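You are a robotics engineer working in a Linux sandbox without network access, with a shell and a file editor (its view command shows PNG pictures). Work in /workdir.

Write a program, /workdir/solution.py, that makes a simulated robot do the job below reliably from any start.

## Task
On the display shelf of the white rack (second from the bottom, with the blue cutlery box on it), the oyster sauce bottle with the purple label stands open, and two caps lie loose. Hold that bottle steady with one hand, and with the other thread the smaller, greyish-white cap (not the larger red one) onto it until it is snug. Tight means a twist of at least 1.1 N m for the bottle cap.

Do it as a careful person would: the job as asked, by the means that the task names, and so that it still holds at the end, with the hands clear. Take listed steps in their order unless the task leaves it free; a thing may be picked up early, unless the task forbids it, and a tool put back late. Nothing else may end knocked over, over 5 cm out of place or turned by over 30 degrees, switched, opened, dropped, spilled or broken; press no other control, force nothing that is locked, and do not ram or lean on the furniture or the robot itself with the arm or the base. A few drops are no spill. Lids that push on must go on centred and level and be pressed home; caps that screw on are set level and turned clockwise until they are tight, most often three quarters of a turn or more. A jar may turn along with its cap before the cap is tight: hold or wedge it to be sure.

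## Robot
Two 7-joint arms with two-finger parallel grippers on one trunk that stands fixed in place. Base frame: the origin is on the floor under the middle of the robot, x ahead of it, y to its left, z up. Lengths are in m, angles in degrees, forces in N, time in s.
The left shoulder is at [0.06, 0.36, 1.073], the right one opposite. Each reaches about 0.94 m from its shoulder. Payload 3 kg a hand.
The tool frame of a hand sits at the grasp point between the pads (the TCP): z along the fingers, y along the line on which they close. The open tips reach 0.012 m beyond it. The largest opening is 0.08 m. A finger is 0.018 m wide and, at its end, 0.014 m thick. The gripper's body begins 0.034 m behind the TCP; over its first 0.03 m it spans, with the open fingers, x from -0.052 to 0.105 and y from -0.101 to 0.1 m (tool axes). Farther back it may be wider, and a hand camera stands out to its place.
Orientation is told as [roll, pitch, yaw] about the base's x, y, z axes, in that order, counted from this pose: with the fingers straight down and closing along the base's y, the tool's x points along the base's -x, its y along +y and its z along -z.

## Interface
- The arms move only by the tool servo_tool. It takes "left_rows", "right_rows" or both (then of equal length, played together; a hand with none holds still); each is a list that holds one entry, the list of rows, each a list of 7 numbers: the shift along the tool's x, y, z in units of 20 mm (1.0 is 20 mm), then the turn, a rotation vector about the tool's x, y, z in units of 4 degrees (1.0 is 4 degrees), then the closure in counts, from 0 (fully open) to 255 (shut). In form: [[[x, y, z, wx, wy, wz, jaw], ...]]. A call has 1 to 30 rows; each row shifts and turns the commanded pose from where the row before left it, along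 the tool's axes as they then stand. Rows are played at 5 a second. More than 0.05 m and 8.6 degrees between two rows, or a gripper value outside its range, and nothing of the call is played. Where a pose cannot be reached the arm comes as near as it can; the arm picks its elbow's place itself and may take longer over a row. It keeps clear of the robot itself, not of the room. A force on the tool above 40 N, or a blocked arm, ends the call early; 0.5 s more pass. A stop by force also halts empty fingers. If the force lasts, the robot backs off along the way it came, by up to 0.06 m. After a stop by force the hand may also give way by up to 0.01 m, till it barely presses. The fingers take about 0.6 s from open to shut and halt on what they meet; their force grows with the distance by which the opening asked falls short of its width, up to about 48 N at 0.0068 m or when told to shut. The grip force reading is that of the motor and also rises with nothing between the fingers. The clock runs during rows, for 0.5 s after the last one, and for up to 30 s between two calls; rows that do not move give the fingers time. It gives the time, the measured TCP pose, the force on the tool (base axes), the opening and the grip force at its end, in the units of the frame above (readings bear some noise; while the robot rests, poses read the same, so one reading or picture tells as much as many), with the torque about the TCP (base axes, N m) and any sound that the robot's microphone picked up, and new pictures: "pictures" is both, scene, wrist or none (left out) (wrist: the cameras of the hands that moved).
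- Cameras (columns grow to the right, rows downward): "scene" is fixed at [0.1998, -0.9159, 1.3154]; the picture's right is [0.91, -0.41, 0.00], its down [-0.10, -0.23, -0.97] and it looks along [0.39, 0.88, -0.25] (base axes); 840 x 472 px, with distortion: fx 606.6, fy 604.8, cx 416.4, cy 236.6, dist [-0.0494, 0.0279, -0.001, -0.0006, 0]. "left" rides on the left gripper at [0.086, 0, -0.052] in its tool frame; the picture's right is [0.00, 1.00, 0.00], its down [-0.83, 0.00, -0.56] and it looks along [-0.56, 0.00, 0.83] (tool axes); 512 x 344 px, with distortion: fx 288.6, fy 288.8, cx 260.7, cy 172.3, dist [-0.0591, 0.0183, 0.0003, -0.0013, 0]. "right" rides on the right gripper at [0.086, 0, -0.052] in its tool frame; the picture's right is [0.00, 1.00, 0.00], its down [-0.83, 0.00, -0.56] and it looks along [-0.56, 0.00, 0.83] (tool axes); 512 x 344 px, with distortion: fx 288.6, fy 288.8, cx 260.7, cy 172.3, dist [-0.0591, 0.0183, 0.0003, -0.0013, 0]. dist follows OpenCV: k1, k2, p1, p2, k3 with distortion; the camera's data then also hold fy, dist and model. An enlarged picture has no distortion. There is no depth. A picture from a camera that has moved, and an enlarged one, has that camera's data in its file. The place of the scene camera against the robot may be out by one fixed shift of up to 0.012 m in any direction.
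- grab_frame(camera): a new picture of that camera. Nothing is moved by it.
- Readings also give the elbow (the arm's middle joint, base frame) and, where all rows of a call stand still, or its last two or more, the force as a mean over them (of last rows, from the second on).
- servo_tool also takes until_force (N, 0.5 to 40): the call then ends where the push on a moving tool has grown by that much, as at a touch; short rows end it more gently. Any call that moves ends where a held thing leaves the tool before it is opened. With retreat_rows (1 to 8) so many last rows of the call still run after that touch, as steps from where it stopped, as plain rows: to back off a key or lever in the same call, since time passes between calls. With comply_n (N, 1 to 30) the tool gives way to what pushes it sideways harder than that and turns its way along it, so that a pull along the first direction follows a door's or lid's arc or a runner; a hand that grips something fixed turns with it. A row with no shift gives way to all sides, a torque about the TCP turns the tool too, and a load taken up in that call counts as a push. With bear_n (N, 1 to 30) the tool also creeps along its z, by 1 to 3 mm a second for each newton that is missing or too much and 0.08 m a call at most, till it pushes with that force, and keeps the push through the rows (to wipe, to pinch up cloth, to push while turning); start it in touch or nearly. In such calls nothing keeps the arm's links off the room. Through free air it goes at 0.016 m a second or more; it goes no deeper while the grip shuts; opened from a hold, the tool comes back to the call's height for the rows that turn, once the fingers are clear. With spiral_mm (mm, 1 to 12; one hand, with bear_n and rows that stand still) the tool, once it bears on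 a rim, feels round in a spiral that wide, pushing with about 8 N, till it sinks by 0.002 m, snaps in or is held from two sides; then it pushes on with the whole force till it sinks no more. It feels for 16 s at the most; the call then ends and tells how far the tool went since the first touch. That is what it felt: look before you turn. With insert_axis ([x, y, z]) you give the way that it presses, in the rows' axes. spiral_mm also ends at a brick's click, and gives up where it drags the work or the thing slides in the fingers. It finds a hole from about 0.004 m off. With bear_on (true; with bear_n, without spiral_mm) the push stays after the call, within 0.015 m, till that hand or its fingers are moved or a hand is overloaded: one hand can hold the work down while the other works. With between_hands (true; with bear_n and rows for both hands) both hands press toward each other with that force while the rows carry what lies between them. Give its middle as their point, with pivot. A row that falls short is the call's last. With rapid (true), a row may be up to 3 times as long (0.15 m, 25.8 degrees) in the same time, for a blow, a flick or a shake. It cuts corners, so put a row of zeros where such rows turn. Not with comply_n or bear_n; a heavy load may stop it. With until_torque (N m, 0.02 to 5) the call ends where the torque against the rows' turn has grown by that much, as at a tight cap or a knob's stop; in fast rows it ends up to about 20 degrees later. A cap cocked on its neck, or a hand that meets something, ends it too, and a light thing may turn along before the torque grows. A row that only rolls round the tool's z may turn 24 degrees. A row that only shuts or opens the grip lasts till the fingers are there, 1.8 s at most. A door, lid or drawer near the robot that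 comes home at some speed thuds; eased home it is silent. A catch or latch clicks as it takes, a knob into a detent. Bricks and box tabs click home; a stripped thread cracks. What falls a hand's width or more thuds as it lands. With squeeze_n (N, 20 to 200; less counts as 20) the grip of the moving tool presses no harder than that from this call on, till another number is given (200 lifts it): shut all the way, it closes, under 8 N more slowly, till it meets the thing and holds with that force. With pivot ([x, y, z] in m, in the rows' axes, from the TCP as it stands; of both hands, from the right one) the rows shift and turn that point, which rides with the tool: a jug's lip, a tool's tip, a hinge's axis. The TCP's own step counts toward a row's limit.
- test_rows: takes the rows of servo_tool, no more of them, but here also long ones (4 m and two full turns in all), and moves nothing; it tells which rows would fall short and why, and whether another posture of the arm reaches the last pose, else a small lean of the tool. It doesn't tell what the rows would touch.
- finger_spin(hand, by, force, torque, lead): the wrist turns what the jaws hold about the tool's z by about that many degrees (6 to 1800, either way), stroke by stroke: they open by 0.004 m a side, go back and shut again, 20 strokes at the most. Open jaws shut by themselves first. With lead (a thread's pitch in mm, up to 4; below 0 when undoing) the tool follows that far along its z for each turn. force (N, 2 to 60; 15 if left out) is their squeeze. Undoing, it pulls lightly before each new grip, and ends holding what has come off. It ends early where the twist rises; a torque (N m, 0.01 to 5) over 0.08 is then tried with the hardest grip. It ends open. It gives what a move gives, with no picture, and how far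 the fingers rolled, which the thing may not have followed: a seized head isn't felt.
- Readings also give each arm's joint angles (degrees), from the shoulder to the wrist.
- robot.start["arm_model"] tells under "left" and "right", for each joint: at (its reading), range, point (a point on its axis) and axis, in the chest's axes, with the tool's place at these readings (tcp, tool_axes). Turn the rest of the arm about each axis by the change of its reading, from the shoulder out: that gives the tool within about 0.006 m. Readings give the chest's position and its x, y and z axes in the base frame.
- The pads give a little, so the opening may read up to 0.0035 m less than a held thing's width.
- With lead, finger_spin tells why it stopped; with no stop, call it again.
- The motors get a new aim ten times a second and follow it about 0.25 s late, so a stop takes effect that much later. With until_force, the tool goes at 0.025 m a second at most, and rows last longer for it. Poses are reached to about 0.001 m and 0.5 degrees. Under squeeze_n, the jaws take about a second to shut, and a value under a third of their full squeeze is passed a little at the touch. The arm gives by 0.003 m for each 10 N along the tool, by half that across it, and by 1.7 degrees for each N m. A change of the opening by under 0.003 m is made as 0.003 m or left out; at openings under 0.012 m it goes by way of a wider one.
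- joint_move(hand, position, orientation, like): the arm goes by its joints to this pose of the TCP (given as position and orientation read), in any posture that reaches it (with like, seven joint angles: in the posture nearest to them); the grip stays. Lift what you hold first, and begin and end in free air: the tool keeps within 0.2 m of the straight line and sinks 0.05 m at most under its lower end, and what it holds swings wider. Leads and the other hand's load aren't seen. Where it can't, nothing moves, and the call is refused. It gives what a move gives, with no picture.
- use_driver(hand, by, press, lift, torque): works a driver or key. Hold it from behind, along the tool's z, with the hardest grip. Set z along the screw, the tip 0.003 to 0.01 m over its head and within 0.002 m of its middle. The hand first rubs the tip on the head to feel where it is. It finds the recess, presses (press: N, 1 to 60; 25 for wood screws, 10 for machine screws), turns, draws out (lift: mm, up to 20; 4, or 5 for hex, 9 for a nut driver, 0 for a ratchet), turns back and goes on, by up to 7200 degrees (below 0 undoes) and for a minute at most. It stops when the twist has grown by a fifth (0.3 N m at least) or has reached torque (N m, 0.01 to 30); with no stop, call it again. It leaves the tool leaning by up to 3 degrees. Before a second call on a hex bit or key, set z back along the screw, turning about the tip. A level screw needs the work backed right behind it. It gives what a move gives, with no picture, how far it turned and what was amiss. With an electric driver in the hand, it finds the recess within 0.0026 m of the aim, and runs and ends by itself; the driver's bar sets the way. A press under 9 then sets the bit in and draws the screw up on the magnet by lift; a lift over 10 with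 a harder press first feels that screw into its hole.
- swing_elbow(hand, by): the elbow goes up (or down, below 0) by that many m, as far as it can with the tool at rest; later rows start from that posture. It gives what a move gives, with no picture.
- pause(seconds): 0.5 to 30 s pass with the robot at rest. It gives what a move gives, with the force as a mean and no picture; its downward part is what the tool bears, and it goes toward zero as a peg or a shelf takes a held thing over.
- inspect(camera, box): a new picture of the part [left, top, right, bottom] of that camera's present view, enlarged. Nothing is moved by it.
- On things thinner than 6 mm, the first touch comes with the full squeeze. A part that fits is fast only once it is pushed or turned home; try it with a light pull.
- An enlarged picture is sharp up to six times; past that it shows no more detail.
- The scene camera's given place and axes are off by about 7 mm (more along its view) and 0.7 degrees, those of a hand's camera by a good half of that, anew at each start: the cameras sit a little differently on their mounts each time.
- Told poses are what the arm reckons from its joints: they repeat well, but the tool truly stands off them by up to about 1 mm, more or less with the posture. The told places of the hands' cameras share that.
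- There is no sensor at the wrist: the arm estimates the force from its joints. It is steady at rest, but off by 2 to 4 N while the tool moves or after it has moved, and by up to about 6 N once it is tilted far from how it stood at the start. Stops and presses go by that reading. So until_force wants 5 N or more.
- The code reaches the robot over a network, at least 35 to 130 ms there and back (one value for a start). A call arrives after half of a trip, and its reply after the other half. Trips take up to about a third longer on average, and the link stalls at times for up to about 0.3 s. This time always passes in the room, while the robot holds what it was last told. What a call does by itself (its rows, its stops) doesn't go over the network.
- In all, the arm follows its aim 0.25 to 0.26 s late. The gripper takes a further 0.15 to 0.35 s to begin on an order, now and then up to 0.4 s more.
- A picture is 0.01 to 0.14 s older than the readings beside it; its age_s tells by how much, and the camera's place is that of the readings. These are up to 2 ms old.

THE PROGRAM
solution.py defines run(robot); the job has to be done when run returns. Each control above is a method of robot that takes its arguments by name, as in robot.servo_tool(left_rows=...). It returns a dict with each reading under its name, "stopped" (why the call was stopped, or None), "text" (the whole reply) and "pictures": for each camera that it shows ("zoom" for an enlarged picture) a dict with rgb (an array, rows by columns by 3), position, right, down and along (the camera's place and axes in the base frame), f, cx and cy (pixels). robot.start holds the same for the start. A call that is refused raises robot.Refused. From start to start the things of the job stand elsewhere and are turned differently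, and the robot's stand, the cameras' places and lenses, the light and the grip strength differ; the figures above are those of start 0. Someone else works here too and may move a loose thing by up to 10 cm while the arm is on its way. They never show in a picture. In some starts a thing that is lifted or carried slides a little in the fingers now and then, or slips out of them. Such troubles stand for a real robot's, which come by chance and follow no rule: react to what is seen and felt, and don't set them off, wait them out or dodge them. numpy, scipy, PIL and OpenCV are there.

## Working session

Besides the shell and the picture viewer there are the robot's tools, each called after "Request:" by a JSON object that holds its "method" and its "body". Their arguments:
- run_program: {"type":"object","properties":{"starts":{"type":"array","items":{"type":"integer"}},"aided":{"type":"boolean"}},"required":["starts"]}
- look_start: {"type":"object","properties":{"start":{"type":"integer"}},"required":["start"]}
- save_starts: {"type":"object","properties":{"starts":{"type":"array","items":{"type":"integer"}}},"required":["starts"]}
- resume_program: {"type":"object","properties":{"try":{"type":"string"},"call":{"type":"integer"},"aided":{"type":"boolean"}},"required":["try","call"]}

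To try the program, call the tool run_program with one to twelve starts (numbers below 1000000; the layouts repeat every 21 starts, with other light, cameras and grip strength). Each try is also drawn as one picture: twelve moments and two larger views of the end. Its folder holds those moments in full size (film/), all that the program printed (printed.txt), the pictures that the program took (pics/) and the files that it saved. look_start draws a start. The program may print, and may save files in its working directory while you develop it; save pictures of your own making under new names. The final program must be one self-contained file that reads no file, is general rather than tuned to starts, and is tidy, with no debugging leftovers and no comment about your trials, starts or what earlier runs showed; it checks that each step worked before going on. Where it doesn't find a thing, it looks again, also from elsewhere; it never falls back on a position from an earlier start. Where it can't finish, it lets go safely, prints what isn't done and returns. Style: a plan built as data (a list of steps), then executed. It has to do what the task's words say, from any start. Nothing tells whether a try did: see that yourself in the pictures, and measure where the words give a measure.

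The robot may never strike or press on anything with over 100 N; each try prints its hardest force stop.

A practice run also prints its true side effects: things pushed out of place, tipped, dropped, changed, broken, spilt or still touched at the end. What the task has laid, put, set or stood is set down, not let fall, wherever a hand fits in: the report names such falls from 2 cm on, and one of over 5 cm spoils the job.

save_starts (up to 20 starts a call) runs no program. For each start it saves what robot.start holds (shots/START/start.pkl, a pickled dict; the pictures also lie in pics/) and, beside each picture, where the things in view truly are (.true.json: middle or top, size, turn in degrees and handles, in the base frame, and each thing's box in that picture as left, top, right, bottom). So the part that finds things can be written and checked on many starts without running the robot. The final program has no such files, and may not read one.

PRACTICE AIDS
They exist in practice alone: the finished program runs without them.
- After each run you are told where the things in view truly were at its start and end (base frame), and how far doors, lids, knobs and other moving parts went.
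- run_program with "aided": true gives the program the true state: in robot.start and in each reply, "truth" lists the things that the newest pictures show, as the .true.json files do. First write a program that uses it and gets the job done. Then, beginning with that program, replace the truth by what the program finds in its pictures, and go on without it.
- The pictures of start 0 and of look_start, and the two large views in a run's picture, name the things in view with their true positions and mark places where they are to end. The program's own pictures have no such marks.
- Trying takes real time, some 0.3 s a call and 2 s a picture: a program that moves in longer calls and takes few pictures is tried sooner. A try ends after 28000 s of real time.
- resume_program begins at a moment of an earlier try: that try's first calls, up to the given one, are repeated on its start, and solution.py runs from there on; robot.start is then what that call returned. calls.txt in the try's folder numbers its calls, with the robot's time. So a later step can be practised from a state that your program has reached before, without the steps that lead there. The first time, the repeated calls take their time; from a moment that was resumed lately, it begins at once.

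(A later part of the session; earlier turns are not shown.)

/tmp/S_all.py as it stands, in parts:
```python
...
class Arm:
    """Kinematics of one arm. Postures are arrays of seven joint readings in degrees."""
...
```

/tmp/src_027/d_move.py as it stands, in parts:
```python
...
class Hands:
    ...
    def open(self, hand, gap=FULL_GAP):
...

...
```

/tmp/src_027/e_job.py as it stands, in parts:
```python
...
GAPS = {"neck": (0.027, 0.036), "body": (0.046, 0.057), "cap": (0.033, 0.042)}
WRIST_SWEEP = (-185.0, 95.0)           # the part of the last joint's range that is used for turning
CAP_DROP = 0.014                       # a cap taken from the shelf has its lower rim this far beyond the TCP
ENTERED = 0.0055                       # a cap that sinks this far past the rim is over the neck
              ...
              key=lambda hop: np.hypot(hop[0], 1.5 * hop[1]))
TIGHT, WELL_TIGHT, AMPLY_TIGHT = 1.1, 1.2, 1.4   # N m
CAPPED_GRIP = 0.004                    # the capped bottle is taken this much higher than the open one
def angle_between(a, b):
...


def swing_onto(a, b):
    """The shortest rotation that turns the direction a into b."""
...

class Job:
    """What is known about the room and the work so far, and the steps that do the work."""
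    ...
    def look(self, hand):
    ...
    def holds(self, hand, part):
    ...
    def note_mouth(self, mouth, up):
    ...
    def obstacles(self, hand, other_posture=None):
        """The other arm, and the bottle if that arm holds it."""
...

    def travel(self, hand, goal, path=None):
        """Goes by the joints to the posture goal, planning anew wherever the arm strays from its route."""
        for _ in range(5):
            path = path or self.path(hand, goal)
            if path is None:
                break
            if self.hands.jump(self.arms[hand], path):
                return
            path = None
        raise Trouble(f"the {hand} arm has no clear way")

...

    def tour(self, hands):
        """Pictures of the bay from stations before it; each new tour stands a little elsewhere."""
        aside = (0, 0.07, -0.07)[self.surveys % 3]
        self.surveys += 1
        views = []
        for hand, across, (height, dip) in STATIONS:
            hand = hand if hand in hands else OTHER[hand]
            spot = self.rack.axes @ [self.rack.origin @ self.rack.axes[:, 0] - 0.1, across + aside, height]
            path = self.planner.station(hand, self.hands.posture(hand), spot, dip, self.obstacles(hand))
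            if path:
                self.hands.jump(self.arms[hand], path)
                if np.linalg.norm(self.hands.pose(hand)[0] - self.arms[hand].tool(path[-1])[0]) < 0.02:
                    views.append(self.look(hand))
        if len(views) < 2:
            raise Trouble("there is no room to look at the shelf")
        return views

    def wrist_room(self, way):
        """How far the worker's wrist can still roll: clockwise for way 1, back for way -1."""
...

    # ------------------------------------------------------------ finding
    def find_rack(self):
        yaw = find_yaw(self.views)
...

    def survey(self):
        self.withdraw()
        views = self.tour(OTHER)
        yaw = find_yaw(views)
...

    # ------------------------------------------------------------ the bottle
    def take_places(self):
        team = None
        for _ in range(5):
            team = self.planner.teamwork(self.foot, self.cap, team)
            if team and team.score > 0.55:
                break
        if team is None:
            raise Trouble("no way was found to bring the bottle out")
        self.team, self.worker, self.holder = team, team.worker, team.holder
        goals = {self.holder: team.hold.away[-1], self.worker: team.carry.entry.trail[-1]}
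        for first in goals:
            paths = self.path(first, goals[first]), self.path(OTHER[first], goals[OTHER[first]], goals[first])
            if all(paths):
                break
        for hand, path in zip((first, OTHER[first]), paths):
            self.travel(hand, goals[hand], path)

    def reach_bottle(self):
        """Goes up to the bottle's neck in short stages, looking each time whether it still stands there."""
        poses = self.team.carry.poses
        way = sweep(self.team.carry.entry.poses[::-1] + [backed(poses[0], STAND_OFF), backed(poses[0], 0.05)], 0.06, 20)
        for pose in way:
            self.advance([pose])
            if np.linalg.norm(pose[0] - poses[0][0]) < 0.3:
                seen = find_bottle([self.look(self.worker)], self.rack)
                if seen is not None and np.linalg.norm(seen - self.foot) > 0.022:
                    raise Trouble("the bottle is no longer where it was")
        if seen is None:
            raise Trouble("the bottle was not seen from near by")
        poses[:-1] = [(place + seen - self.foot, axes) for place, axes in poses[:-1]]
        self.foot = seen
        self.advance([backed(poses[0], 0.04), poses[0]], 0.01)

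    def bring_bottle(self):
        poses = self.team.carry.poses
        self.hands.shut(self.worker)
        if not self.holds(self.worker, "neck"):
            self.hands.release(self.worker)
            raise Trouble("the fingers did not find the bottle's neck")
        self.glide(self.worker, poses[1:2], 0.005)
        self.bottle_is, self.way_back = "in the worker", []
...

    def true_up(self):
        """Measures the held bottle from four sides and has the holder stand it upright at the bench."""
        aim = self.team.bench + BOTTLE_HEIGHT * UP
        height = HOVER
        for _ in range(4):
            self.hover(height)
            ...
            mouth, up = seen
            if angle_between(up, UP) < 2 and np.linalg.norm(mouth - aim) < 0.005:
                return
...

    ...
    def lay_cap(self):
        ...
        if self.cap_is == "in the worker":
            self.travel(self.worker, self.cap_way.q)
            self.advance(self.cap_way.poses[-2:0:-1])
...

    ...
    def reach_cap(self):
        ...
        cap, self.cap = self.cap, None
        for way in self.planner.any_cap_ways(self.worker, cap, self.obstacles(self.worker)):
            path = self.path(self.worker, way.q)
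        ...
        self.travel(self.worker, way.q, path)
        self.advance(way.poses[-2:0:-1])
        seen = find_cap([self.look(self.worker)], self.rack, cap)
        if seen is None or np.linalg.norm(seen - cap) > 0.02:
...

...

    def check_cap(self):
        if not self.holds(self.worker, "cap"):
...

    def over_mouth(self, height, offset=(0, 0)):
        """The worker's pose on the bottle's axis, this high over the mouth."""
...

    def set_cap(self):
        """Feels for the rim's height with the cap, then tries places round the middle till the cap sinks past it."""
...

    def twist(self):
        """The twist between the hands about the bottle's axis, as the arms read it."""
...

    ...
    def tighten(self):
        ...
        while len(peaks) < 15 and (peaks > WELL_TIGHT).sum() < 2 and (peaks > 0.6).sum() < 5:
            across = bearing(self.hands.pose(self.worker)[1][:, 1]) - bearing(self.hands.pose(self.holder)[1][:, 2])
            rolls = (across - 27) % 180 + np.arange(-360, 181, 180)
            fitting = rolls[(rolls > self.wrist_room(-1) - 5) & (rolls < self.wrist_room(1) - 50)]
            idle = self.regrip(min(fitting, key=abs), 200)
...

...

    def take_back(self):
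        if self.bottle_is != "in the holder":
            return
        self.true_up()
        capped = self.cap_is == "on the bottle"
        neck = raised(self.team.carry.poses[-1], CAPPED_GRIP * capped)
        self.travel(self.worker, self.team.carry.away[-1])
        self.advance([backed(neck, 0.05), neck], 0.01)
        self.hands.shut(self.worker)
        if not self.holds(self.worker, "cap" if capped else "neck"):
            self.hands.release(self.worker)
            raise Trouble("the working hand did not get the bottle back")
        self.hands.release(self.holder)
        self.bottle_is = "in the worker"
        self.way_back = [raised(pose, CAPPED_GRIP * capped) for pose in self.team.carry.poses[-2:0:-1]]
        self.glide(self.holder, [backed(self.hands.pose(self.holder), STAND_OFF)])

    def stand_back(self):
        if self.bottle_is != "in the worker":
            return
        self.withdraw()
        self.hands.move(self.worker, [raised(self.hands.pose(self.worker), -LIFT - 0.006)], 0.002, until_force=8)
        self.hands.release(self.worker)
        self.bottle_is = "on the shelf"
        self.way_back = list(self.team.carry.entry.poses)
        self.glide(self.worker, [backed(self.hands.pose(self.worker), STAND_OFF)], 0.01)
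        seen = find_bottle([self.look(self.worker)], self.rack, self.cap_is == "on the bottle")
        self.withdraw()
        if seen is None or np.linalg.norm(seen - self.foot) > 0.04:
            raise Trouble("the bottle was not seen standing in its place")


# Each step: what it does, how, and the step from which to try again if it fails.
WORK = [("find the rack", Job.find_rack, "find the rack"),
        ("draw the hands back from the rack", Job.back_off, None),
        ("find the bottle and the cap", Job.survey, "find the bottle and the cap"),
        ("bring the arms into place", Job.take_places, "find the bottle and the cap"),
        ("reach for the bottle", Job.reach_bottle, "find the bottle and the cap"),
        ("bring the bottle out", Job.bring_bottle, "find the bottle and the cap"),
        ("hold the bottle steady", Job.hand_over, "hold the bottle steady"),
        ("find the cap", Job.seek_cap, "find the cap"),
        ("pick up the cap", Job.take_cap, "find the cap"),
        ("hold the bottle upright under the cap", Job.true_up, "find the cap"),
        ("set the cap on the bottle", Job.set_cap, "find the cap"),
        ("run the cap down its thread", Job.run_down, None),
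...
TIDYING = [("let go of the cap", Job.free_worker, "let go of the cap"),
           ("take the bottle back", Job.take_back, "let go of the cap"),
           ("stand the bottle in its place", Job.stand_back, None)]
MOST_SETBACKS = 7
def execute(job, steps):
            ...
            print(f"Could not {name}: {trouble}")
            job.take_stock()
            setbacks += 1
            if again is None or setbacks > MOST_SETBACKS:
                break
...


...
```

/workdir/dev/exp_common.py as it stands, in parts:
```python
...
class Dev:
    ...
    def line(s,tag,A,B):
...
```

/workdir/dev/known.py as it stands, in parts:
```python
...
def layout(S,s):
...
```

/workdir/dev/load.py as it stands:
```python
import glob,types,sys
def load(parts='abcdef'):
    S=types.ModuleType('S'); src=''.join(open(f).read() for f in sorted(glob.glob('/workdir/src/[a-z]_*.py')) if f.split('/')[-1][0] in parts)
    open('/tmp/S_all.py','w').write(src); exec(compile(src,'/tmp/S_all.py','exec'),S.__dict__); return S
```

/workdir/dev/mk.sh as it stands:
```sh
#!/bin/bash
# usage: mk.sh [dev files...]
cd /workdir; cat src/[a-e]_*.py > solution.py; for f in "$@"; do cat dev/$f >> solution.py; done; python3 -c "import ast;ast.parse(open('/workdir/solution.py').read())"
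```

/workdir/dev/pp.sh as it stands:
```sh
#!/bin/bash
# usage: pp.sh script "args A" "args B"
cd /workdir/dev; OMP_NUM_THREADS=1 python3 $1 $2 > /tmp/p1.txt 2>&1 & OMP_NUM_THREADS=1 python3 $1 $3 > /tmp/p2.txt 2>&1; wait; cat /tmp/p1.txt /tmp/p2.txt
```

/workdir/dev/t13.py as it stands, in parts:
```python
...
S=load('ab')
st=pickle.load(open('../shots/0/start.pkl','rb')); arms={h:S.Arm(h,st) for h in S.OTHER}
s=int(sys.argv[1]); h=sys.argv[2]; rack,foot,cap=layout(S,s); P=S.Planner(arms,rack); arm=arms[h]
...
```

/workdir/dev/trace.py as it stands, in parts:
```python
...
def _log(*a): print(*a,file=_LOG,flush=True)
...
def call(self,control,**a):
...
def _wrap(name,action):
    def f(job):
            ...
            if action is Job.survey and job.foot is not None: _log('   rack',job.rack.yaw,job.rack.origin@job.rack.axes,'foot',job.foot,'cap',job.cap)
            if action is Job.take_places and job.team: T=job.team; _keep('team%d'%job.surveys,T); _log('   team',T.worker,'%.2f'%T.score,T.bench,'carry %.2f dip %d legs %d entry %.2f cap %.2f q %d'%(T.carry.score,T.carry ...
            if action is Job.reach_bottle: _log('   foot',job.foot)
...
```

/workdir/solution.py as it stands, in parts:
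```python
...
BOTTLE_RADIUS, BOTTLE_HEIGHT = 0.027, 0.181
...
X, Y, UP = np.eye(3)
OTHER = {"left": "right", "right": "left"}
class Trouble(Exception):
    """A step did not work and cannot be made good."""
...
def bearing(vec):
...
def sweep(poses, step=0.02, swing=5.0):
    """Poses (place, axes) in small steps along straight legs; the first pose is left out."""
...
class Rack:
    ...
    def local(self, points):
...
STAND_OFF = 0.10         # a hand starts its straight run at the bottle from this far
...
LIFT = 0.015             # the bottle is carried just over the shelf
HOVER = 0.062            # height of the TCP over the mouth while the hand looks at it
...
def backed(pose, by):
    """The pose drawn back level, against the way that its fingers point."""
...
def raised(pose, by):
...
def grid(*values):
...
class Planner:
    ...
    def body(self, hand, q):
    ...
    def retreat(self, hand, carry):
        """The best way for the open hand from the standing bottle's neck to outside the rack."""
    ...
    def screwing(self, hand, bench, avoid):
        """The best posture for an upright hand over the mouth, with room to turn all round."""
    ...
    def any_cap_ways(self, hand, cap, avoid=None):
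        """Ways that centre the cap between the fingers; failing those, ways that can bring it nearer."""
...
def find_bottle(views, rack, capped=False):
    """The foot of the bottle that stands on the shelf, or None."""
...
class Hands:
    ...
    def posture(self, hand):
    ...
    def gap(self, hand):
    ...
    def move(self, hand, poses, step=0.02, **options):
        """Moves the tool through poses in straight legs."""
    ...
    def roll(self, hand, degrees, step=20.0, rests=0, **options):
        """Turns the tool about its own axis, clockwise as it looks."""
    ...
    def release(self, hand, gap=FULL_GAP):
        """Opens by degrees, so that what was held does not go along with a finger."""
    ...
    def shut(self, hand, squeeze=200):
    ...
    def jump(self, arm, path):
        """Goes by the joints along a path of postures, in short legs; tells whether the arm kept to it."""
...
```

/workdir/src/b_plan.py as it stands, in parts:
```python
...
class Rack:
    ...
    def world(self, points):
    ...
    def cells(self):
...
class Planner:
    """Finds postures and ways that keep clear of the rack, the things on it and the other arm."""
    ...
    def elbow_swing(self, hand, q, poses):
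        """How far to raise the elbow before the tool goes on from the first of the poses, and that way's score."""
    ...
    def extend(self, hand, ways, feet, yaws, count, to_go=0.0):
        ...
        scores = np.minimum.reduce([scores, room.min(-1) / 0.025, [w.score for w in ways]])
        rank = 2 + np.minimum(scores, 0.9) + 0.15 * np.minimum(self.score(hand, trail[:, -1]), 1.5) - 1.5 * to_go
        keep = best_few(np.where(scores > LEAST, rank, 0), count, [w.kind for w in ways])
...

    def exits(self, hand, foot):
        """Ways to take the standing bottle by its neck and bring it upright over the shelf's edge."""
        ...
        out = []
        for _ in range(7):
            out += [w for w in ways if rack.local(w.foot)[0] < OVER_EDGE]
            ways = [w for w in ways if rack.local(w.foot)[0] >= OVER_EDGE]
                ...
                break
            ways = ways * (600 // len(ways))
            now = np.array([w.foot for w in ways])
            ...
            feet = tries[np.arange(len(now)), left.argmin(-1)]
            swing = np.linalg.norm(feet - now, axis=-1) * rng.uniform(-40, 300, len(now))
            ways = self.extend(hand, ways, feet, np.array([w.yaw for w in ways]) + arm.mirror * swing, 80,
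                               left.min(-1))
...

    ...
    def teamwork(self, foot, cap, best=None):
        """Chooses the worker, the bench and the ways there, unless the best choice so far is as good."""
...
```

```bash
cd /workdir/dev; time python3 t13.py 14 right; python3 t13.py 18 right | tail -22; python3 -c "
import json; L=json.load(open('layouts.json')); print(L['14'],L['18'],L['19'],L['15'])"
```

```text
87 -> 67 kinds 67 best 1.05
   1.05 [ 0.37 -0.55] yaw -14->-14 dip 20 [  71.   76.  -64.   92.   64.   -6. -169.] [  72.   75.  -65.   93.   64.   -5. -170.]
   0.98 [ 0.37 -0.55] yaw -20->-20 dip 0 [ 75.  84. -82.  92. -70.   9. -25.] [ 75.  82. -83.  92. -71.   9. -26.]
67 -> 49 kinds 49 best 1.05
   1.05 [ 0.33 -0.54] yaw -14->-14 dip 20 [  71.   76.  -64.   92.   64.   -6. -169.] [  78.   71.  -63.  102.   66.   -9. -172.]
   0.98 [ 0.33 -0.54] yaw -20->-20 dip 0 [ 75.  84. -82.  92. -70.   9. -25.] [ 83.  82. -83. 100. -73.   9. -24.]
588 -> 55 kinds 35 best 0.98
   0.84 [ 0.3  -0.61] yaw -20->-22 dip 0 [-105.  -84.   98.   92.  -70.    9.  -25.] [-95. -84.  93. 108. -91.   5.  -3.]
   0.98 [ 0.37 -0.51] yaw -20->-17 dip 0 [ 75.  84. -82.  92. -70.   9. -25.] [ 76.  81. -81.  89. -71.  10. -28.]
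550 -> 45 kinds 24 best 0.78
   0.76 [ 0.33 -0.24] yaw -14->11 dip 0 [-106.  -83.   98.   89.  -97.    8.   -1.] [-108.  -80.  108.   59.  -80.   11.  -28.]
   0.68 [ 0.34 -0.27] yaw -14->-5 dip 0 [-106.  -83.   98.   89.  -97.    8.   -1.] [-110.  -75.  121.   61.  -64.   29.  -52.]
585 -> 43 kinds 22 best 0.76
   0.64 [ 0.2  -0.28] yaw -20->23 dip 30 [  73.   74.  -68.   94.   47.    9. -151.] [  75.   44.  -32.  104.   38.  -18. -184.]
   0.68 [ 0.23 -0.2 ] yaw -14->-8 dip 0 [-106.  -83.   98.   89.  -97.    8.   -1.] [-95. -69. 123.  72. -62.  39. -53.]
559 -> 42 kinds 22 best 0.70
   0.64 [ 0.12 -0.18] yaw -20->33 dip 30 [  73.   74.  -68.   94.   47.    9. -151.] [  82.   46.  -31.  100.   38.  -16. -184.]
   0.66 [ 0.13 -0.2 ] yaw -20->24 dip 30 [  74.   78.  -71.   93.   57.   12. -157.] [  95.   53.  -47.   99.   58.   -9. -188.]
588 -> 39 kinds 21 best 0.70
   0.64 [ 0.06 -0.17] yaw -20->34 dip 30 [  73.   74.  -68.   94.   47.    9. -151.] [  93.   45.  -37.  105.   42.  -17. -184.]
   0.39 [-0.03 -0.11] yaw -20->55 dip 30 [  73.   74.  -68.   94.   47.    9. -151.] [  71.   35.   -5.  111.   20.  -26. -189.]
585 -> 36 kinds 19 best 0.66
   0.40 [-0.12 -0.3 ] yaw 40->123 dip 10 [-39.  85.  75. 102. -10. -22. 107.] [-38.  83.  82. 139.  -3.  22.  87.]
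   0.38 [-0.1 -0.1] yaw 40->112 dip 10 [-39.  86.  77. 102.  -5. -22. 101.] [ -4.  88.  81. 112. -10.   4.  99.]
600 -> 23 kinds 13 best 0.66
   0.43 [ 0.01 -0.18] yaw -14->35 dip 30 [  72.   73.  -66.   92.   68.    6. -175.] [  91.   38.  -27.  111.   53.  -24. -198.]
   0.38 [-0.01 -0.17] yaw -14->37 dip 30 [  72.   73.  -66.   92.   68.    6. -175.] [  91.   36.  -24.  113.   51.  -26. -198.]
6
560 -> 66 kinds 40 best 0.99
   0.99 [ 0.4  -0.47] yaw -5->6 dip 20 [  61.   79.  -60.   74.   58.   -5. -169.] [  53.   80.  -55.   56.   52.   -2. -172.]
   0.97 [ 0.39 -0.51] yaw -17->-11 dip 0 [ 65.  84. -78.  74. -55.  14. -43.] [ 62.  83. -77.  66. -59.  12. -42.]
594 -> 42 kinds 29 best 0.99
   0.83 [ 0.3  -0.58] yaw -17->-16 dip 20 [  63.   76.  -68.   79.   -4.    7. -103.] [  77.   70.  -72.  105.   -5.   -6. -103.]
   0.97 [ 0.38 -0.43] yaw -17->-12 dip 0 [ 65.  84. -78.  74. -55.  14. -43.] [ 59.  81. -66.  54. -52.  25. -58.]
588 -> 34 kinds 20 best 0.83
   0.83 [ 0.3  -0.69] yaw -17->-19 dip 20 [  63.   76.  -68.   79.   -4.    7. -103.] [  72.   69.  -73.  113.   -6.  -14. -104.]
   0.78 [ 0.37 -0.43] yaw -17->-1 dip 10 [ 64.  80. -74.  77. -35.   7. -67.] [ 61.  81. -73.  64. -38.   1. -68.]
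578 -> 33 kinds 19 best 0.63
   0.54 [ 0.15 -0.17] yaw -5->36 dip 30 [  62.   75.  -61.   74.   62.    8. -175.] [  76.   66.  -39.   66.   58.    2. -198.]
   0.54 [ 0.17 -0.15] yaw -5->22 dip 30 [  62.   75.  -61.   74.   62.    8. -175.] [  82.   82.  -67.   57.   49.   17. -156.]
594 -> 34 kinds 17 best 0.54
   0.54 [ 0.06 -0.21] yaw -5->29 dip 30 [  62.   75.  -61.   74.   62.    8. -175.] [  93.   54.  -43.   94.   57.   -9. -191.]
   0.20 [-0.1  -0.26] yaw 37->114 dip 10 [-23.  86.  74.  82.  -6. -21. 107.] [-22.  81.  81. 122.   9.  14.  81.]
576 -> 28 kinds 14 best 0.52
   0.52 [-0.04 -0.16] yaw -5->43 dip 30 [  62.   75.  -61.   74.   62.    8. -175.] [  88.   43.  -24.  100.   48.  -19. -198.]
   0.46 [-0.07 -0.08] yaw -17->67 dip 30 [  64.   78.  -68.   75.   35.   16. -139.] [  54.   45.   14.   92.    7.  -17. -197.]
594 -> 21 kinds 11 best 0.48
   0.43 [-0.14 -0.03] yaw -11->72 dip 30 [  62.   75.  -63.   76.   40.    9. -151.] [  64.   48.    8.   86.    5.  -14. -191.]
   0.43 [-0.1  -0.02] yaw -11->64 dip 30 [  62.   75.  -63.   76.   40.    9. -151.] [  74.   53.   -6.   76.   14.  -10. -187.]
8
{'yaw': 0, 'front': 0.447, 'capv': 0.08} {'yaw': 0.0, 'front': 0.49700000000000005, 'capv': 0.18000000000000002, 'bottle': [0.872, -0.081], 'cap': [0.6200000000000001, 0.18000000000000002]} {'yaw': 0.0, 'front': 0.5470000000000002, 'capv': -0.07, 'bottle': [0.934, -0.132], 'cap': [0.6700000000000002, -0.07]} {'yaw': 0.0, 'front': 0.447, 'capv': -0.07, 'bottle': [0.792, -0.066], 'cap': [0.5700000000000001, -0.07]}
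real	0m3.244s
user	0m3.307s
sys	0m0.091s
```

```bash
cd /workdir/dev; cat > t21.py <<'E'
import time,sys,pickle,numpy as np, glob, types
from known import *
np.set_printoptions(suppress=True,linewidth=200,precision=2)
src=''.join(open(f).read() for f in sorted(glob.glob('/workdir/src/[ab]_*.py')))
V={'base':[],
 'r10':[("for _ in range(7):\n            out","for _ in range(10):\n            out")],
 'r10w':[("for _ in range(7):\n            out","for _ in range(10):\n            out"),("- 1.5 * to_go","- 2.5 * to_go")],
 'r10big':[("for _ in range(7):\n            out","for _ in range(10):\n            out"),("600 // len","1000 // len"),("arm.mirror * swing, 80,","arm.mirror * swing, 120,")],
 'r10sw':[("for _ in range(7):\n            out","for _ in range(10):\n            out"),("rng.uniform(-40, 300,","rng.uniform(-150, 300,")],
 'r10cap':[("for _ in range(7):\n            out","for _ in range(10):\n            out"),("rank = 2 + np.minimum(scores, 0.9)","rank = 2 + np.minimum(scores, 0.7)")],
}
for v in sys.argv[1:]:
  s_=src
  for a,b in V[v]: assert a in s_,a; s_=s_.replace(a,b)
  S=types.ModuleType('S'); exec(s_,S.__dict__)
  st=pickle.load(open('../shots/0/start.pkl','rb')); arms={h:S.Arm(h,st) for h in S.OTHER}
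  for s in (14,18):
    rack,foot,cap=layout(S,s); P=S.Planner(arms,rack); out=[]; t=time.time()
    for k in range(4):
        T=P.teamwork(foot,cap); out.append(T and '%s%.2f'%(T.worker[0],T.score))
    print(v,s,out,'%.0fs'%((time.time()-t)/4),flush=True)
E
timeout 570 ./pp.sh t21.py "r10 r10w" "r10big r10sw"
```

```text
r10 14 ['r0.39', 'r0.28', 'r0.33', 'r0.36'] 17s
r10 18 ['r0.54', 'r0.49', 'r0.44', 'r0.47'] 27s
r10w 14 ['r0.24', 'r0.29', None, None] 16s
r10w 18 ['r0.55', 'r0.51', 'r0.35', 'r0.61'] 17s
r10big 14 ['r0.33', 'r0.46', 'r0.46', 'r0.46'] 23s
r10big 18 [None, 'r0.35', 'r0.31', 'r0.30'] 32s
r10sw 14 ['r0.34', 'r0.29', 'r0.46', None] 17s
r10sw 18 ['r0.25', 'r0.47', None, None] 18s
```

```bash
cd /workdir/dev; cat t14.py; cat > t22.py <<'E'
import time,sys,pickle,numpy as np
from load import load; from known import *
from PIL import Image, ImageDraw
np.set_printoptions(suppress=True,linewidth=200,precision=2)
S=load('ab')
st=pickle.load(open('../shots/0/start.pkl','rb')); arms={h:S.Arm(h,st) for h in S.OTHER}
import matplotlib; matplotlib.use('Agg'); import matplotlib.pyplot as plt
fig,ax=plt.subplots(1,2,figsize=(14,7))
for a,s in zip(ax,(14,18)):
    rack,foot,cap=layout(S,s); P=S.Planner(arms,rack)
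    c=rack.world(rack.cells()[:,:,0]); a.contourf(-c[...,1],c[...,0],rack.passage,[-1,-.027,0,.02],colors=['k','r','y'])
    for h,col in(('right','b'),('left','g')):
        X=P.exits(h,foot); print(s,h,len(X),[round(float(w.score),2) for w in X[:5]])
        for w in X[:6]:
            p=np.array([q[0] for q in w.poses]); a.plot(-p[:,1],p[:,0],col+'.-')
            for q in w.poses: a.plot([-q[0][1],-q[0][1]+.06*q[1][1,2]],[q[0][0],q[0][0]-.06*q[1][0,2]],'c',lw=.5)
        a.plot(-arms[h].shoulder[1],arms[h].shoulder[0],'o')
    a.set_aspect('equal')
plt.tight_layout(); plt.savefig('/tmp/a.png',dpi=70)
E
python3 t22.py
```

```text
import time,sys,pickle,numpy as np
from load import load; from known import *
np.set_printoptions(suppress=True,linewidth=200,precision=2)
S=load('ab')
st=pickle.load(open('../shots/0/start.pkl','rb')); arms={h:S.Arm(h,st) for h in S.OTHER}
s=int(sys.argv[1]); h=sys.argv[2]; rack,foot,cap=layout(S,s); P=S.Planner(arms,rack); arm=arms[h]; o=S.OTHER[h]
X=P.exits(h,foot); print(len(X),'%.2f'%X[0].score)
for b in P.benches(o)[:int(sys.argv[3])]:
    H=P.holds(o,b); C=P.carries(h,X,b); best=(-9,)
    for hold in H:
        for c in C:
            r1=S.apart(*P.body(h,np.concatenate([c.trail,c.entry.trail])),P.body(o,hold.away[-1])).min()/.04; r2=S.apart(*P.body(h,c.away),P.body(o,hold.q)).min()/.04
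            best=max(best,(min(r1,r2,c.score,hold.score),r1,r2,c.score,hold.score,c.yaw,hold.yaw))
    sc=H and P.screwing(h,b,P.body(o,H[0].q))
    print(b,'u %.2f'%rack.local(b)[0],'holds',len(H),'carries',len(C),np.array(best),'screw',sc and round(sc.score,2),flush=True)Traceback (most recent call last):
  File "/workdir/dev/t22.py", line 7, in <module>
    import matplotlib; matplotlib.use('Agg'); import matplotlib.pyplot as plt
    ^^^^^^^^^^^^^^^^^
ModuleNotFoundError: No module named 'matplotlib'
```

```bash
cd /workdir/dev; cat > t22.py <<'E'
import time,sys,pickle,numpy as np,cv2
from load import load; from known import *
np.set_printoptions(suppress=True,linewidth=200,precision=2)
S=load('ab')
st=pickle.load(open('../shots/0/start.pkl','rb')); arms={h:S.Arm(h,st) for h in S.OTHER}
ims=[]
for s in (14,18):
    im=np.full((520,620,3),255,np.uint8); px=lambda p:(int(310-p[1]*500),int(510-p[0]*500))
    rack,foot,cap=layout(S,s); P=S.Planner(arms,rack)
    c=rack.world(rack.cells()[:,:,0])
    for p,v in zip(c.reshape(-1,3),rack.passage.ravel()):
        if v<.02: cv2.circle(im,px(p),3,(0,0,0) if v<-.027 else (0,0,255) if v<0 else (0,220,255),-1)
    cv2.line(im,px(rack.world([0,0,0])),px(rack.world([0,-1.12,0])),(99,99,99))
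    for h,col in(('right',(255,0,0)),('left',(0,160,0))):
        X=P.exits(h,foot); print(s,h,len(X),[round(float(w.score),2) for w in X[:5]])
        for w in X[:5]:
            for a,b in zip(w.poses,w.poses[1:]): cv2.line(im,px(a[0]),px(b[0]),col,1)
            for q in w.poses: cv2.line(im,px(q[0]),px(q[0]-.05*q[1][:,2]),(200,200,0),1)
        cv2.circle(im,px(arms[h].shoulder),6,col,-1)
    ims.append(im)
cv2.imwrite('/tmp/a.png',np.hstack(ims))
E
python3 t22.py
```

```text
14 right 6 [0.43, 0.4, 0.4, 0.38, 0.38]
14 left 0 []
18 right 8 [0.52, 0.46, 0.46, 0.32, 0.25]
18 left 0 []
```

View /tmp/a.png

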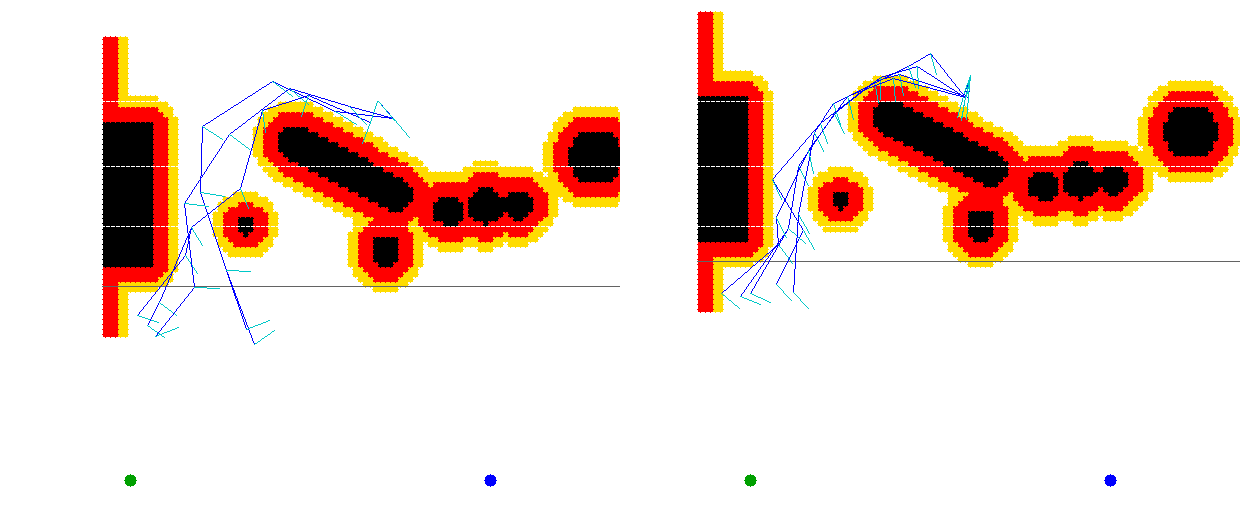

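```bash
cd /workdir; sed -i 's/for _ in range(7):/for _ in range(10):/' src/b_plan.py; grep -n "range(10)" src/b_plan.py; cat dev/hops.py; ls -d */ | head; ls tries 2>/dev/null | tail -5; cat dev/lg.sh
```

```text
250:        for _ in range(10):
import sys,glob,re,numpy as np,pickle
from ns3 import calls
for f in sorted(glob.glob('/workdir/runs/'+sys.argv[1]+'/log.txt')):
    L=open(f).read().split('\n'); on=False; n=0; out=[]; last=None; meas=None
    try: C={c[0]:c for c in calls(f[:-8])}
    except Exception as e: C={}
    for l in L:
        if 'find_held_bottle (' in l:
            v=[float(x) for x in re.findall(r'-?\d+\.\d*',l)]; meas=(np.array(v[:3]),np.array(v[3:5]),last)
        if re.match(r' *\d+ t',l): last=l
        if l.startswith('=='):
            if on: out.append(n)
            on='set the cap' in l; n=0
            if on and meas:
                m=re.search(r'b \(\[(.*?)\], (.*?), (\d+)\)',meas[2])
                if m:
                    b=np.array(eval(m.group(1))); c=meas[0][:2]-0.0905*np.radians(meas[1]); e=c-b[:2]
                    k=int(meas[2].split()[0]); w='left' if ' l ' in meas[2][:20] else 'right'; h='left' if w=='right' else 'right'
                    if k in C: R=C[k][4][h][1][1]; e=np.array([e@R[:2,2],e@R[:2,1]])
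                    out.append('err(z,y) %s tilt %s meas %.1f'%((e*1000).round(1),m.group(3),np.hypot(*meas[1])))
        if on and 'until_force' in l: n+=1
    if out: print(f.split('/')[-2],out)
dev/
pics/
runs/
shots/
src/
start0/
#!/bin/bash
# usage: lg.sh run from-pattern nlines
sed 's/ *\([][]\) */\1/g; s/  */ /g; s/stopped in row/ST/; s/ hand): the/)/' /workdir/runs/$1/log.txt | awk -v p="$2" -v n=${3:-40} '$0~p{on=1} on&&k<n{print; k++}' | cut -c1-${4:-215}
```

```bash
cd /workdir; cat > dev/heights.py <<'E'
import sys,glob,re,numpy as np
for f in sorted(glob.glob('/workdir/runs/'+sys.argv[1]+'/log.txt')):
    on=False; out=[]; z=None
    for l in open(f):
        if 'find_held_bottle (' in l: z=[float(x) for x in re.findall(r'-?\d+\.\d*',l)][2]
        if l.startswith('=='): on='set the cap' in l
        if on and 'until_force' in l:
            p=re.search(r'\} \[(.*?)\]',l).group(1).split(); out.append('%.1f'%((float(p[2])-z)*1000))
    if out: print(f.split('/')[-2],' '.join(out[:14]),len(out))
E
python3 dev/heights.py '02[2-8]*'
```

```text
025_start48 7.9 6.8 14.7 17.7 6.4 16.8 15.3 17.1 15.6 16.8 15.7 17.9 15.7 18.7 34
025_start49 4.2 1
025_start52 6.7 5.4 13.0 15.2 4.4 15.1 4.0 16.2 14.1 15.8 4.7 11
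025_start53 5.6 13.0 5.7 13.3 15.1 13.0 6.3 7
025_start54 3.2 1
025_start55 15.8 4.4 16.1 13.4 16.1 13.6 15.5 15.9 12.8 15.6 16.5 14.5 16.4 14.2 38
027_start50 14.3 2.7 2
027_start58 11.9 10.3 12.2 0.0 4
027_start59 14.9 13.8 15.2 13.4 15.4 14.0 12.1 15.1 13.6 12.0 15.9 14.6 13.4 15.2 42
027_start60 14.7 3.6 2
027_start61 12.2 0.7 2
027_start62 11.2 9.2 11.9 1.3 4
```

```bash
cd /workdir; cat runs/*/log.txt | grep -o "stopped in row [0-9]* *(.*" | sed 's/[0-9.]\+/N/g' | cut -c1-90 | sort | uniq -c | sort -rn | head; python3 - <<'E'
p='/workdir/src/e_job.py'; s=open(p).read()
def rep(a,b):
    global s
    assert s.count(a)==1,(s.count(a),a)
    s=s.replace(a,b)
def between(a,b,new):
    global s
    i=s.index(a); j=s.index(b,i); s=s[:i]+new+s[j:]

between('CAP_DROP = 0.014','TIGHT, WELL_TIGHT','''# Heights of the TCP over the mouth: at which the cap is moved about, and at least when it lands on the rim.
CLEAR_OF_RIM, ON_RIM = 0.025, 0.011
ENTERED = 0.006                        # a cap that sinks this far past the rim is over the neck
# Offsets at which the cap is tried on the mouth. The fingers centre it along y, so they reach farther along x.
HOPS = sorted(([x + 0.00065 * (y != 0), y] for x, y in zip(*grid(0.0013 * np.arange(-4, 5), [0, 0.0011, -0.0011]))),
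              key=lambda hop: np.hypot(hop[0], 1.5 * hop[1]))
HOP_ROUNDS = [[HOPS[0], [0.0045, 0], [-0.0045, 0]]] + [HOPS[:1] + HOPS[k:k + 4] for k in range(1, len(HOPS), 4)]
''')

between('    def travel(self, hand, goal, path=None):','    def tour(self, hands):','''    def travel(self, hand, goals):
        """Goes by the joints to the first of these postures that has a route; gives its number.

        Wherever the arm strays from the route, that is planned anew.
        """
        for number, goal in enumerate(goals):
            for _ in range(5):
                path = self.path(hand, goal)
                if path is None:
                    break
                if self.hands.jump(self.arms[hand], path):
                    return number
        raise Trouble(f"the {hand} arm has no clear way")

    def steer(self, hand, poses):
        """Swings the elbow to where the arm goes best along these poses; gives that way's score."""
        rise, score = self.planner.elbow_swing(hand, self.hands.posture(hand), [self.hands.pose(hand)] + poses)
        if abs(rise) > 0.005:
            self.hands.call("swing_elbow", hand=hand, by=float(rise))
        return score

    def glide(self, hand, poses, step=0.02, slack=0.006):
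        """Moves the tool through poses in straight legs and makes sure that it got to the last."""
        for legs in (poses, poses[-1:]):
            stopped = self.hands.move(hand, legs, step)
            if stopped:
                raise Trouble(stopped)
            if np.linalg.norm(self.hands.pose(hand)[0] - poses[-1][0]) < slack:
                return
        raise Trouble(f"the {hand} hand fell short of its aim")

    def advance(self, poses, step=0.02):
        """Moves the worker on, keeping note of the way back."""
        for number, pose in enumerate(poses):
            if self.steer(self.worker, poses[number:]) < -0.1:
                raise Trouble(f"the way of the {self.worker} arm is not clear")
            self.way_back.insert(0, self.hands.pose(self.worker))
            self.glide(self.worker, [pose], step)

    def withdraw(self):
        """Takes the worker back the way it came."""
        while self.way_back:
            self.steer(self.worker, self.way_back)
            self.glide(self.worker, self.way_back[:1], slack=0.015)
            del self.way_back[0]

    def stand_off(self, hand):
        """Draws an open hand straight back from the bottle."""
        self.glide(hand, [backed(self.hands.pose(hand), STAND_OFF)], slack=0.03)

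    def take_stock(self):
        """After a setback, notes what is no longer between the fingers; tells whether the work can go on."""
        if self.worker and self.hands.gap(self.worker) < GAPS["neck"][0]:
            self.hands.open(self.worker)
            if self.cap_is == "in the worker":
                self.cap_is = "on the shelf"
            if self.bottle_is == "in the worker":
                q, pose = self.hands.posture(self.worker), self.hands.pose(self.worker)
                self.bottle_is = "on the shelf" if self.rack.local(pose[0])[0] > 0 else "lost"
                self.way_back = self.planner.retreat(self.worker, q, pose, self.team.carry.poses[3:]).poses
        if self.bottle_is == "in the holder" and not self.holds(self.holder, "body"):
            self.bottle_is = "lost"
        return self.bottle_is != "lost"

''')

rep('''    # ------------------------------------------------------------ finding
''','''    def roll_into_line(self):
        """How far the worker has to roll clockwise to close along the holder's fingers."""
        return (bearing(self.hands.pose(self.worker)[1][:, 1]) - bearing(self.hands.pose(self.holder)[1][:, 2])) % 180

    # ------------------------------------------------------------ finding
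''')
rep('''    def survey(self):
        self.withdraw()
''','''    def survey(self):
        self.stand_back()
''')

between('    def take_places(self):','    def true_up(self):','''    def take_places(self):
        team = None
        for _ in range(6):
            team = self.planner.teamwork(self.foot, self.cap, team)
            if team and team.score > 0.55:
                break
        if team is None:
            raise Trouble("no way was found to bring the bottle out")
        self.team, self.worker, self.holder = team, team.worker, team.holder
        goals = {self.holder: team.hold.trail[-1], self.worker: team.carry.entry.trail[-1]}
        holder_first = (self.path(self.holder, goals[self.holder])
                        and self.path(self.worker, goals[self.worker], goals[self.holder]))
        for hand in goals if holder_first else reversed(goals):
            self.travel(hand, [goals[hand]])

    def reach_bottle(self):
        """Goes up to the bottle's neck in short stages, looking each time whether it still stands there."""
        poses, foot = self.team.carry.poses, None
        way_in = self.team.carry.entry.poses[::-1] + [backed(poses[0], 0.05)]
        self.steer(self.worker, way_in + poses)
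        for stage in sweep(way_in, 0.06, 20):
            self.advance([stage])
            distance = np.linalg.norm(stage[0] - poses[0][0])
            seen = find_bottle([self.look(self.worker)], self.rack) if distance < 0.3 else None
            if seen is not None and np.linalg.norm(seen - self.foot) > 0.018 + 0.06 * distance:
                raise Trouble("the bottle is no longer where it was")
            if seen is not None and distance < 0.15:
                foot = seen
        if foot is None:
            raise Trouble("the bottle was not seen from near by")
        poses[:-1] = [(place + foot - self.foot, axes) for place, axes in poses[:-1]]
        self.foot = foot
        self.advance([backed(poses[0], 0.04), poses[0]], 0.01)

    def bring_bottle(self):
        poses = self.team.carry.poses
        self.hands.shut(self.worker)
        if not self.holds(self.worker, "neck"):
            self.hands.release(self.worker)
            raise Trouble("the fingers did not find the bottle's neck")
        self.bottle_is, self.way_back = "in the worker", []
        self.glide(self.worker, poses[1:2], 0.005)
        self.advance(poses[2:])
        if not self.holds(self.worker, "neck"):
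            raise Trouble("the bottle slipped from the fingers")

    def hand_over(self):
        grip, wait = self.team.hold.poses
        self.steer(self.holder, [grip])
        stopped = self.hands.move(self.holder, [grip], 0.01)
        if not stopped:
            self.hands.shut(self.holder)
        if not self.holds(self.holder, "body"):
            self.hands.release(self.holder)
            self.glide(self.holder, [wait], slack=0.03)
            raise Trouble(stopped or "the holding hand did not get the bottle")
        self.note_mouth(self.team.bench + BOTTLE_HEIGHT * UP, UP)
        self.hands.release(self.worker)
        self.bottle_is, self.way_back = "in the holder", [backed(self.hands.pose(self.worker), STAND_OFF)]

    def hover(self, height):
        """Brings the upright worker over the held bottle."""
        mouth = self.team.bench + BOTTLE_HEIGHT * UP
        place, axes = self.hands.pose(self.worker)
        if axes[2, 2] > -0.98 or np.linalg.norm(place - mouth) > 0.13:
            self.withdraw()
            holding = self.planner.body(self.holder, self.hands.posture(self.holder))
            self.travel(self.worker, [screw.q for screw in self.planner.screwing(self.worker, self.team.bench, holding)])
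        place, axes = self.hands.pose(self.worker)
        axes = swing_onto(axes[:, 2], -UP) @ axes
        self.glide(self.worker, [(place * [1, 1, 0] + (mouth + height) * UP, axes), (mouth + height * UP, axes)], 0.01)
        self.way_back = []

''')
rep('''        aim = self.team.bench + BOTTLE_HEIGHT * UP
        height = HOVER
''','''        if self.bottle_is != "in the holder":
            return
        aim, height = self.team.bench + BOTTLE_HEIGHT * UP, HOVER
''')
rep("angle_between(up, UP) < 2 and","angle_between(up, UP) < 3 and")
rep("self.travel(self.worker, self.cap_way.q)","self.travel(self.worker, [self.cap_way.trail[-1]])")
between("        for way in self.planner.any_cap_ways(self.worker, cap, self.obstacles(self.worker)):","        self.advance(way.poses[-2:0:-1])\n        seen",'''        ways = self.planner.any_cap_ways(self.worker, cap, self.obstacles(self.worker))
        self.cap_way = way = ways[self.travel(self.worker, [way.trail[-1] for way in ways])]
        self.steer(self.worker, way.poses[-2::-1])
''')
between("    def check_cap(self):","    def over_mouth(","")
between("    def set_cap(self):","    def twist(self):",'''    def touch_down(self, offset):
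        """Lowers the cap till it bears on something; gives the TCP's height over the mouth."""
        self.glide(self.worker, [self.over_mouth(CLEAR_OF_RIM, offset)], 0.01)
        self.hands.move(self.worker, [self.over_mouth(-0.004, offset)], 0.002, until_force=6)
        if not self.holds(self.worker, "cap"):
            raise Trouble("the cap slipped from the fingers")
        mouth, up = self.mouth()
        return (self.hands.pose(self.worker)[0] - mouth) @ up

    def set_cap(self):
        """Tries the cap round the middle of the mouth till it sinks well below where it lands on the rim.

        A miss may tilt the bottle in the holder's fingers, so it is measured anew after every few.
        """
        landings = [ON_RIM] * 2
        for offsets in HOP_ROUNDS:
            if not self.holds(self.worker, "cap"):
                raise Trouble("the cap slipped from the fingers")
            self.true_up()
            self.hands.roll(self.worker, self.roll_into_line())
            self.way_back = [self.over_mouth(HOVER)]
            for offset in offsets:
                landings.append(self.touch_down(offset))
                if landings[-1] < sorted(landings)[-2] - ENTERED:
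                    self.cap_is, self.way_back = "on the bottle", []
                    return
                self.glide(self.worker, [self.over_mouth(CLEAR_OF_RIM, offset)], 0.005)
        raise Trouble("the cap does not go over the neck")

''')
rep('''            across = bearing(self.hands.pose(self.worker)[1][:, 1]) - bearing(self.hands.pose(self.holder)[1][:, 2])
            rolls = (across - 27) % 180 + np.arange(-360, 181, 180)
''','''            rolls = self.roll_into_line() - 27 + np.arange(-360, 361, 180)
''')
between("    def take_back(self):","# Each step: what it does",'''    def take_back(self):
        if self.bottle_is != "in the holder":
            return
        capped = self.cap_is == "on the bottle"
        poses = [raised(pose, CAPPED_GRIP * capped) for pose in self.team.carry.poses]
        self.travel(self.worker, [self.team.carry.away[-1]])
        self.steer(self.worker, poses[::-1])
        self.advance([backed(poses[-1], 0.05), poses[-1]], 0.01)
        self.hands.shut(self.worker)
        if not self.holds(self.worker, "cap" if capped else "neck"):
            self.hands.release(self.worker)
            raise Trouble("the working hand did not get the bottle back")
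        self.hands.release(self.holder)
        self.bottle_is, self.way_back = "in the worker", poses[-2:0:-1]
        self.stand_off(self.holder)

    def stand_back(self):
        """Stands the bottle where it was taken, if the worker holds it, and draws that hand out of the rack."""
        self.withdraw()
        if self.bottle_is == "in the worker":
            self.hands.move(self.worker, [raised(self.hands.pose(self.worker), -LIFT - 0.012)], 0.002, until_force=8)
            self.hands.release(self.worker)
            self.bottle_is, self.way_back = "on the shelf", self.team.carry.entry.poses[1:]
            self.stand_off(self.worker)
            self.views = [self.look(self.worker)]
            self.withdraw()

    def check_bottle(self):
        if self.team is None:
            return
        capped = self.cap_is == "on the bottle"
        seen = find_bottle(self.views, self.rack, capped)
        if seen is None:
            seen = find_bottle(self.tour(OTHER), self.rack, capped)
        if seen is None or np.linalg.norm(seen - self.foot) > 0.04:
            raise Trouble("the bottle was not seen standing there")


''')
rep('''Job.hand_over, "hold the bottle steady"),''','''Job.hand_over, "find the bottle and the cap"),''')
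rep('''        ("hold the bottle upright under the cap", Job.true_up, "find the cap"),
''','')
rep('''           ("take the bottle back", Job.take_back, "let go of the cap"),
           ("stand the bottle in its place", Job.stand_back, None)]''','''           ("hold the bottle upright", Job.true_up, "take the bottle back"),
           ("take the bottle back", Job.take_back, "let go of the cap"),
           ("stand the bottle back", Job.stand_back, "stand the bottle back"),
           ("make sure that the bottle is in its place", Job.check_bottle, None)]''')
rep("and the step from which to try again if it fails.","and the step at which to go on if it fails.")
rep('''            job.take_stock()
            setbacks += 1
            if again is None or setbacks > MOST_SETBACKS:''','''            setbacks += 1
            if not job.take_stock() or again is None or setbacks > MOST_SETBACKS:''')
open(p,'w').write(s)

p='/workdir/dev/trace.py'; s=open(p).read()
rep("entry %.2f cap %.2f q %d'%(T.carry.score,T.carry.dip,len(T.carry.poses),T.carry.entry.score,T.cap.score,T.cap.quarter))","entry %.2f hold %.2f'%(T.carry.score,T.carry.dip,len(T.carry.poses),T.carry.entry.score,T.hold.score))")
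s+='''_st=Job.steer
def steer(self,hand,poses):
    r=_st(self,hand,poses)
    if r<0.5: _log('   steer %s %.2f (%d poses)'%(hand,r,len(poses)))
    return r
Job.steer=steer
_td=Job.touch_down
def touch_down(self,offset):
    r=_td(self,offset); _log('   landing %.1f at'%(r*1000),np.array(offset)*1000); return r
Job.touch_down=touch_down
'''
open(p,'w').write(s)
E
dev/mk.sh trace.py; python3 -m pyflakes solution.py 2>&1 | head
```

```text
    258 stopped in row N (right hand): the force on the tool changed by as muc
     42 stopped in row N (left hand): the force on the tool changed by as much
     33 stopped in row N (right hand): the force on the tool changed by as mu
     15 stopped in row N (right hand): the torque grew by the amount asked; t
     13 stopped in row N (right hand): the arm was blocked; the commanded pose is now the measured
     13 stopped in row N (right hand): the arm was blocked; the commanded pose
     11 stopped in row N (right hand): the arm was blocked (forearm on something outside); the com
     11 stopped in row N (right hand): the arm was blocked (forearm on somethi
      6 stopped in row N (right hand): the force on the tool passed its limit at N N (the readings
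      6 stopped in row N (right hand): the force on the tool passed its limit 
python3.13: No module named pyflakes
```

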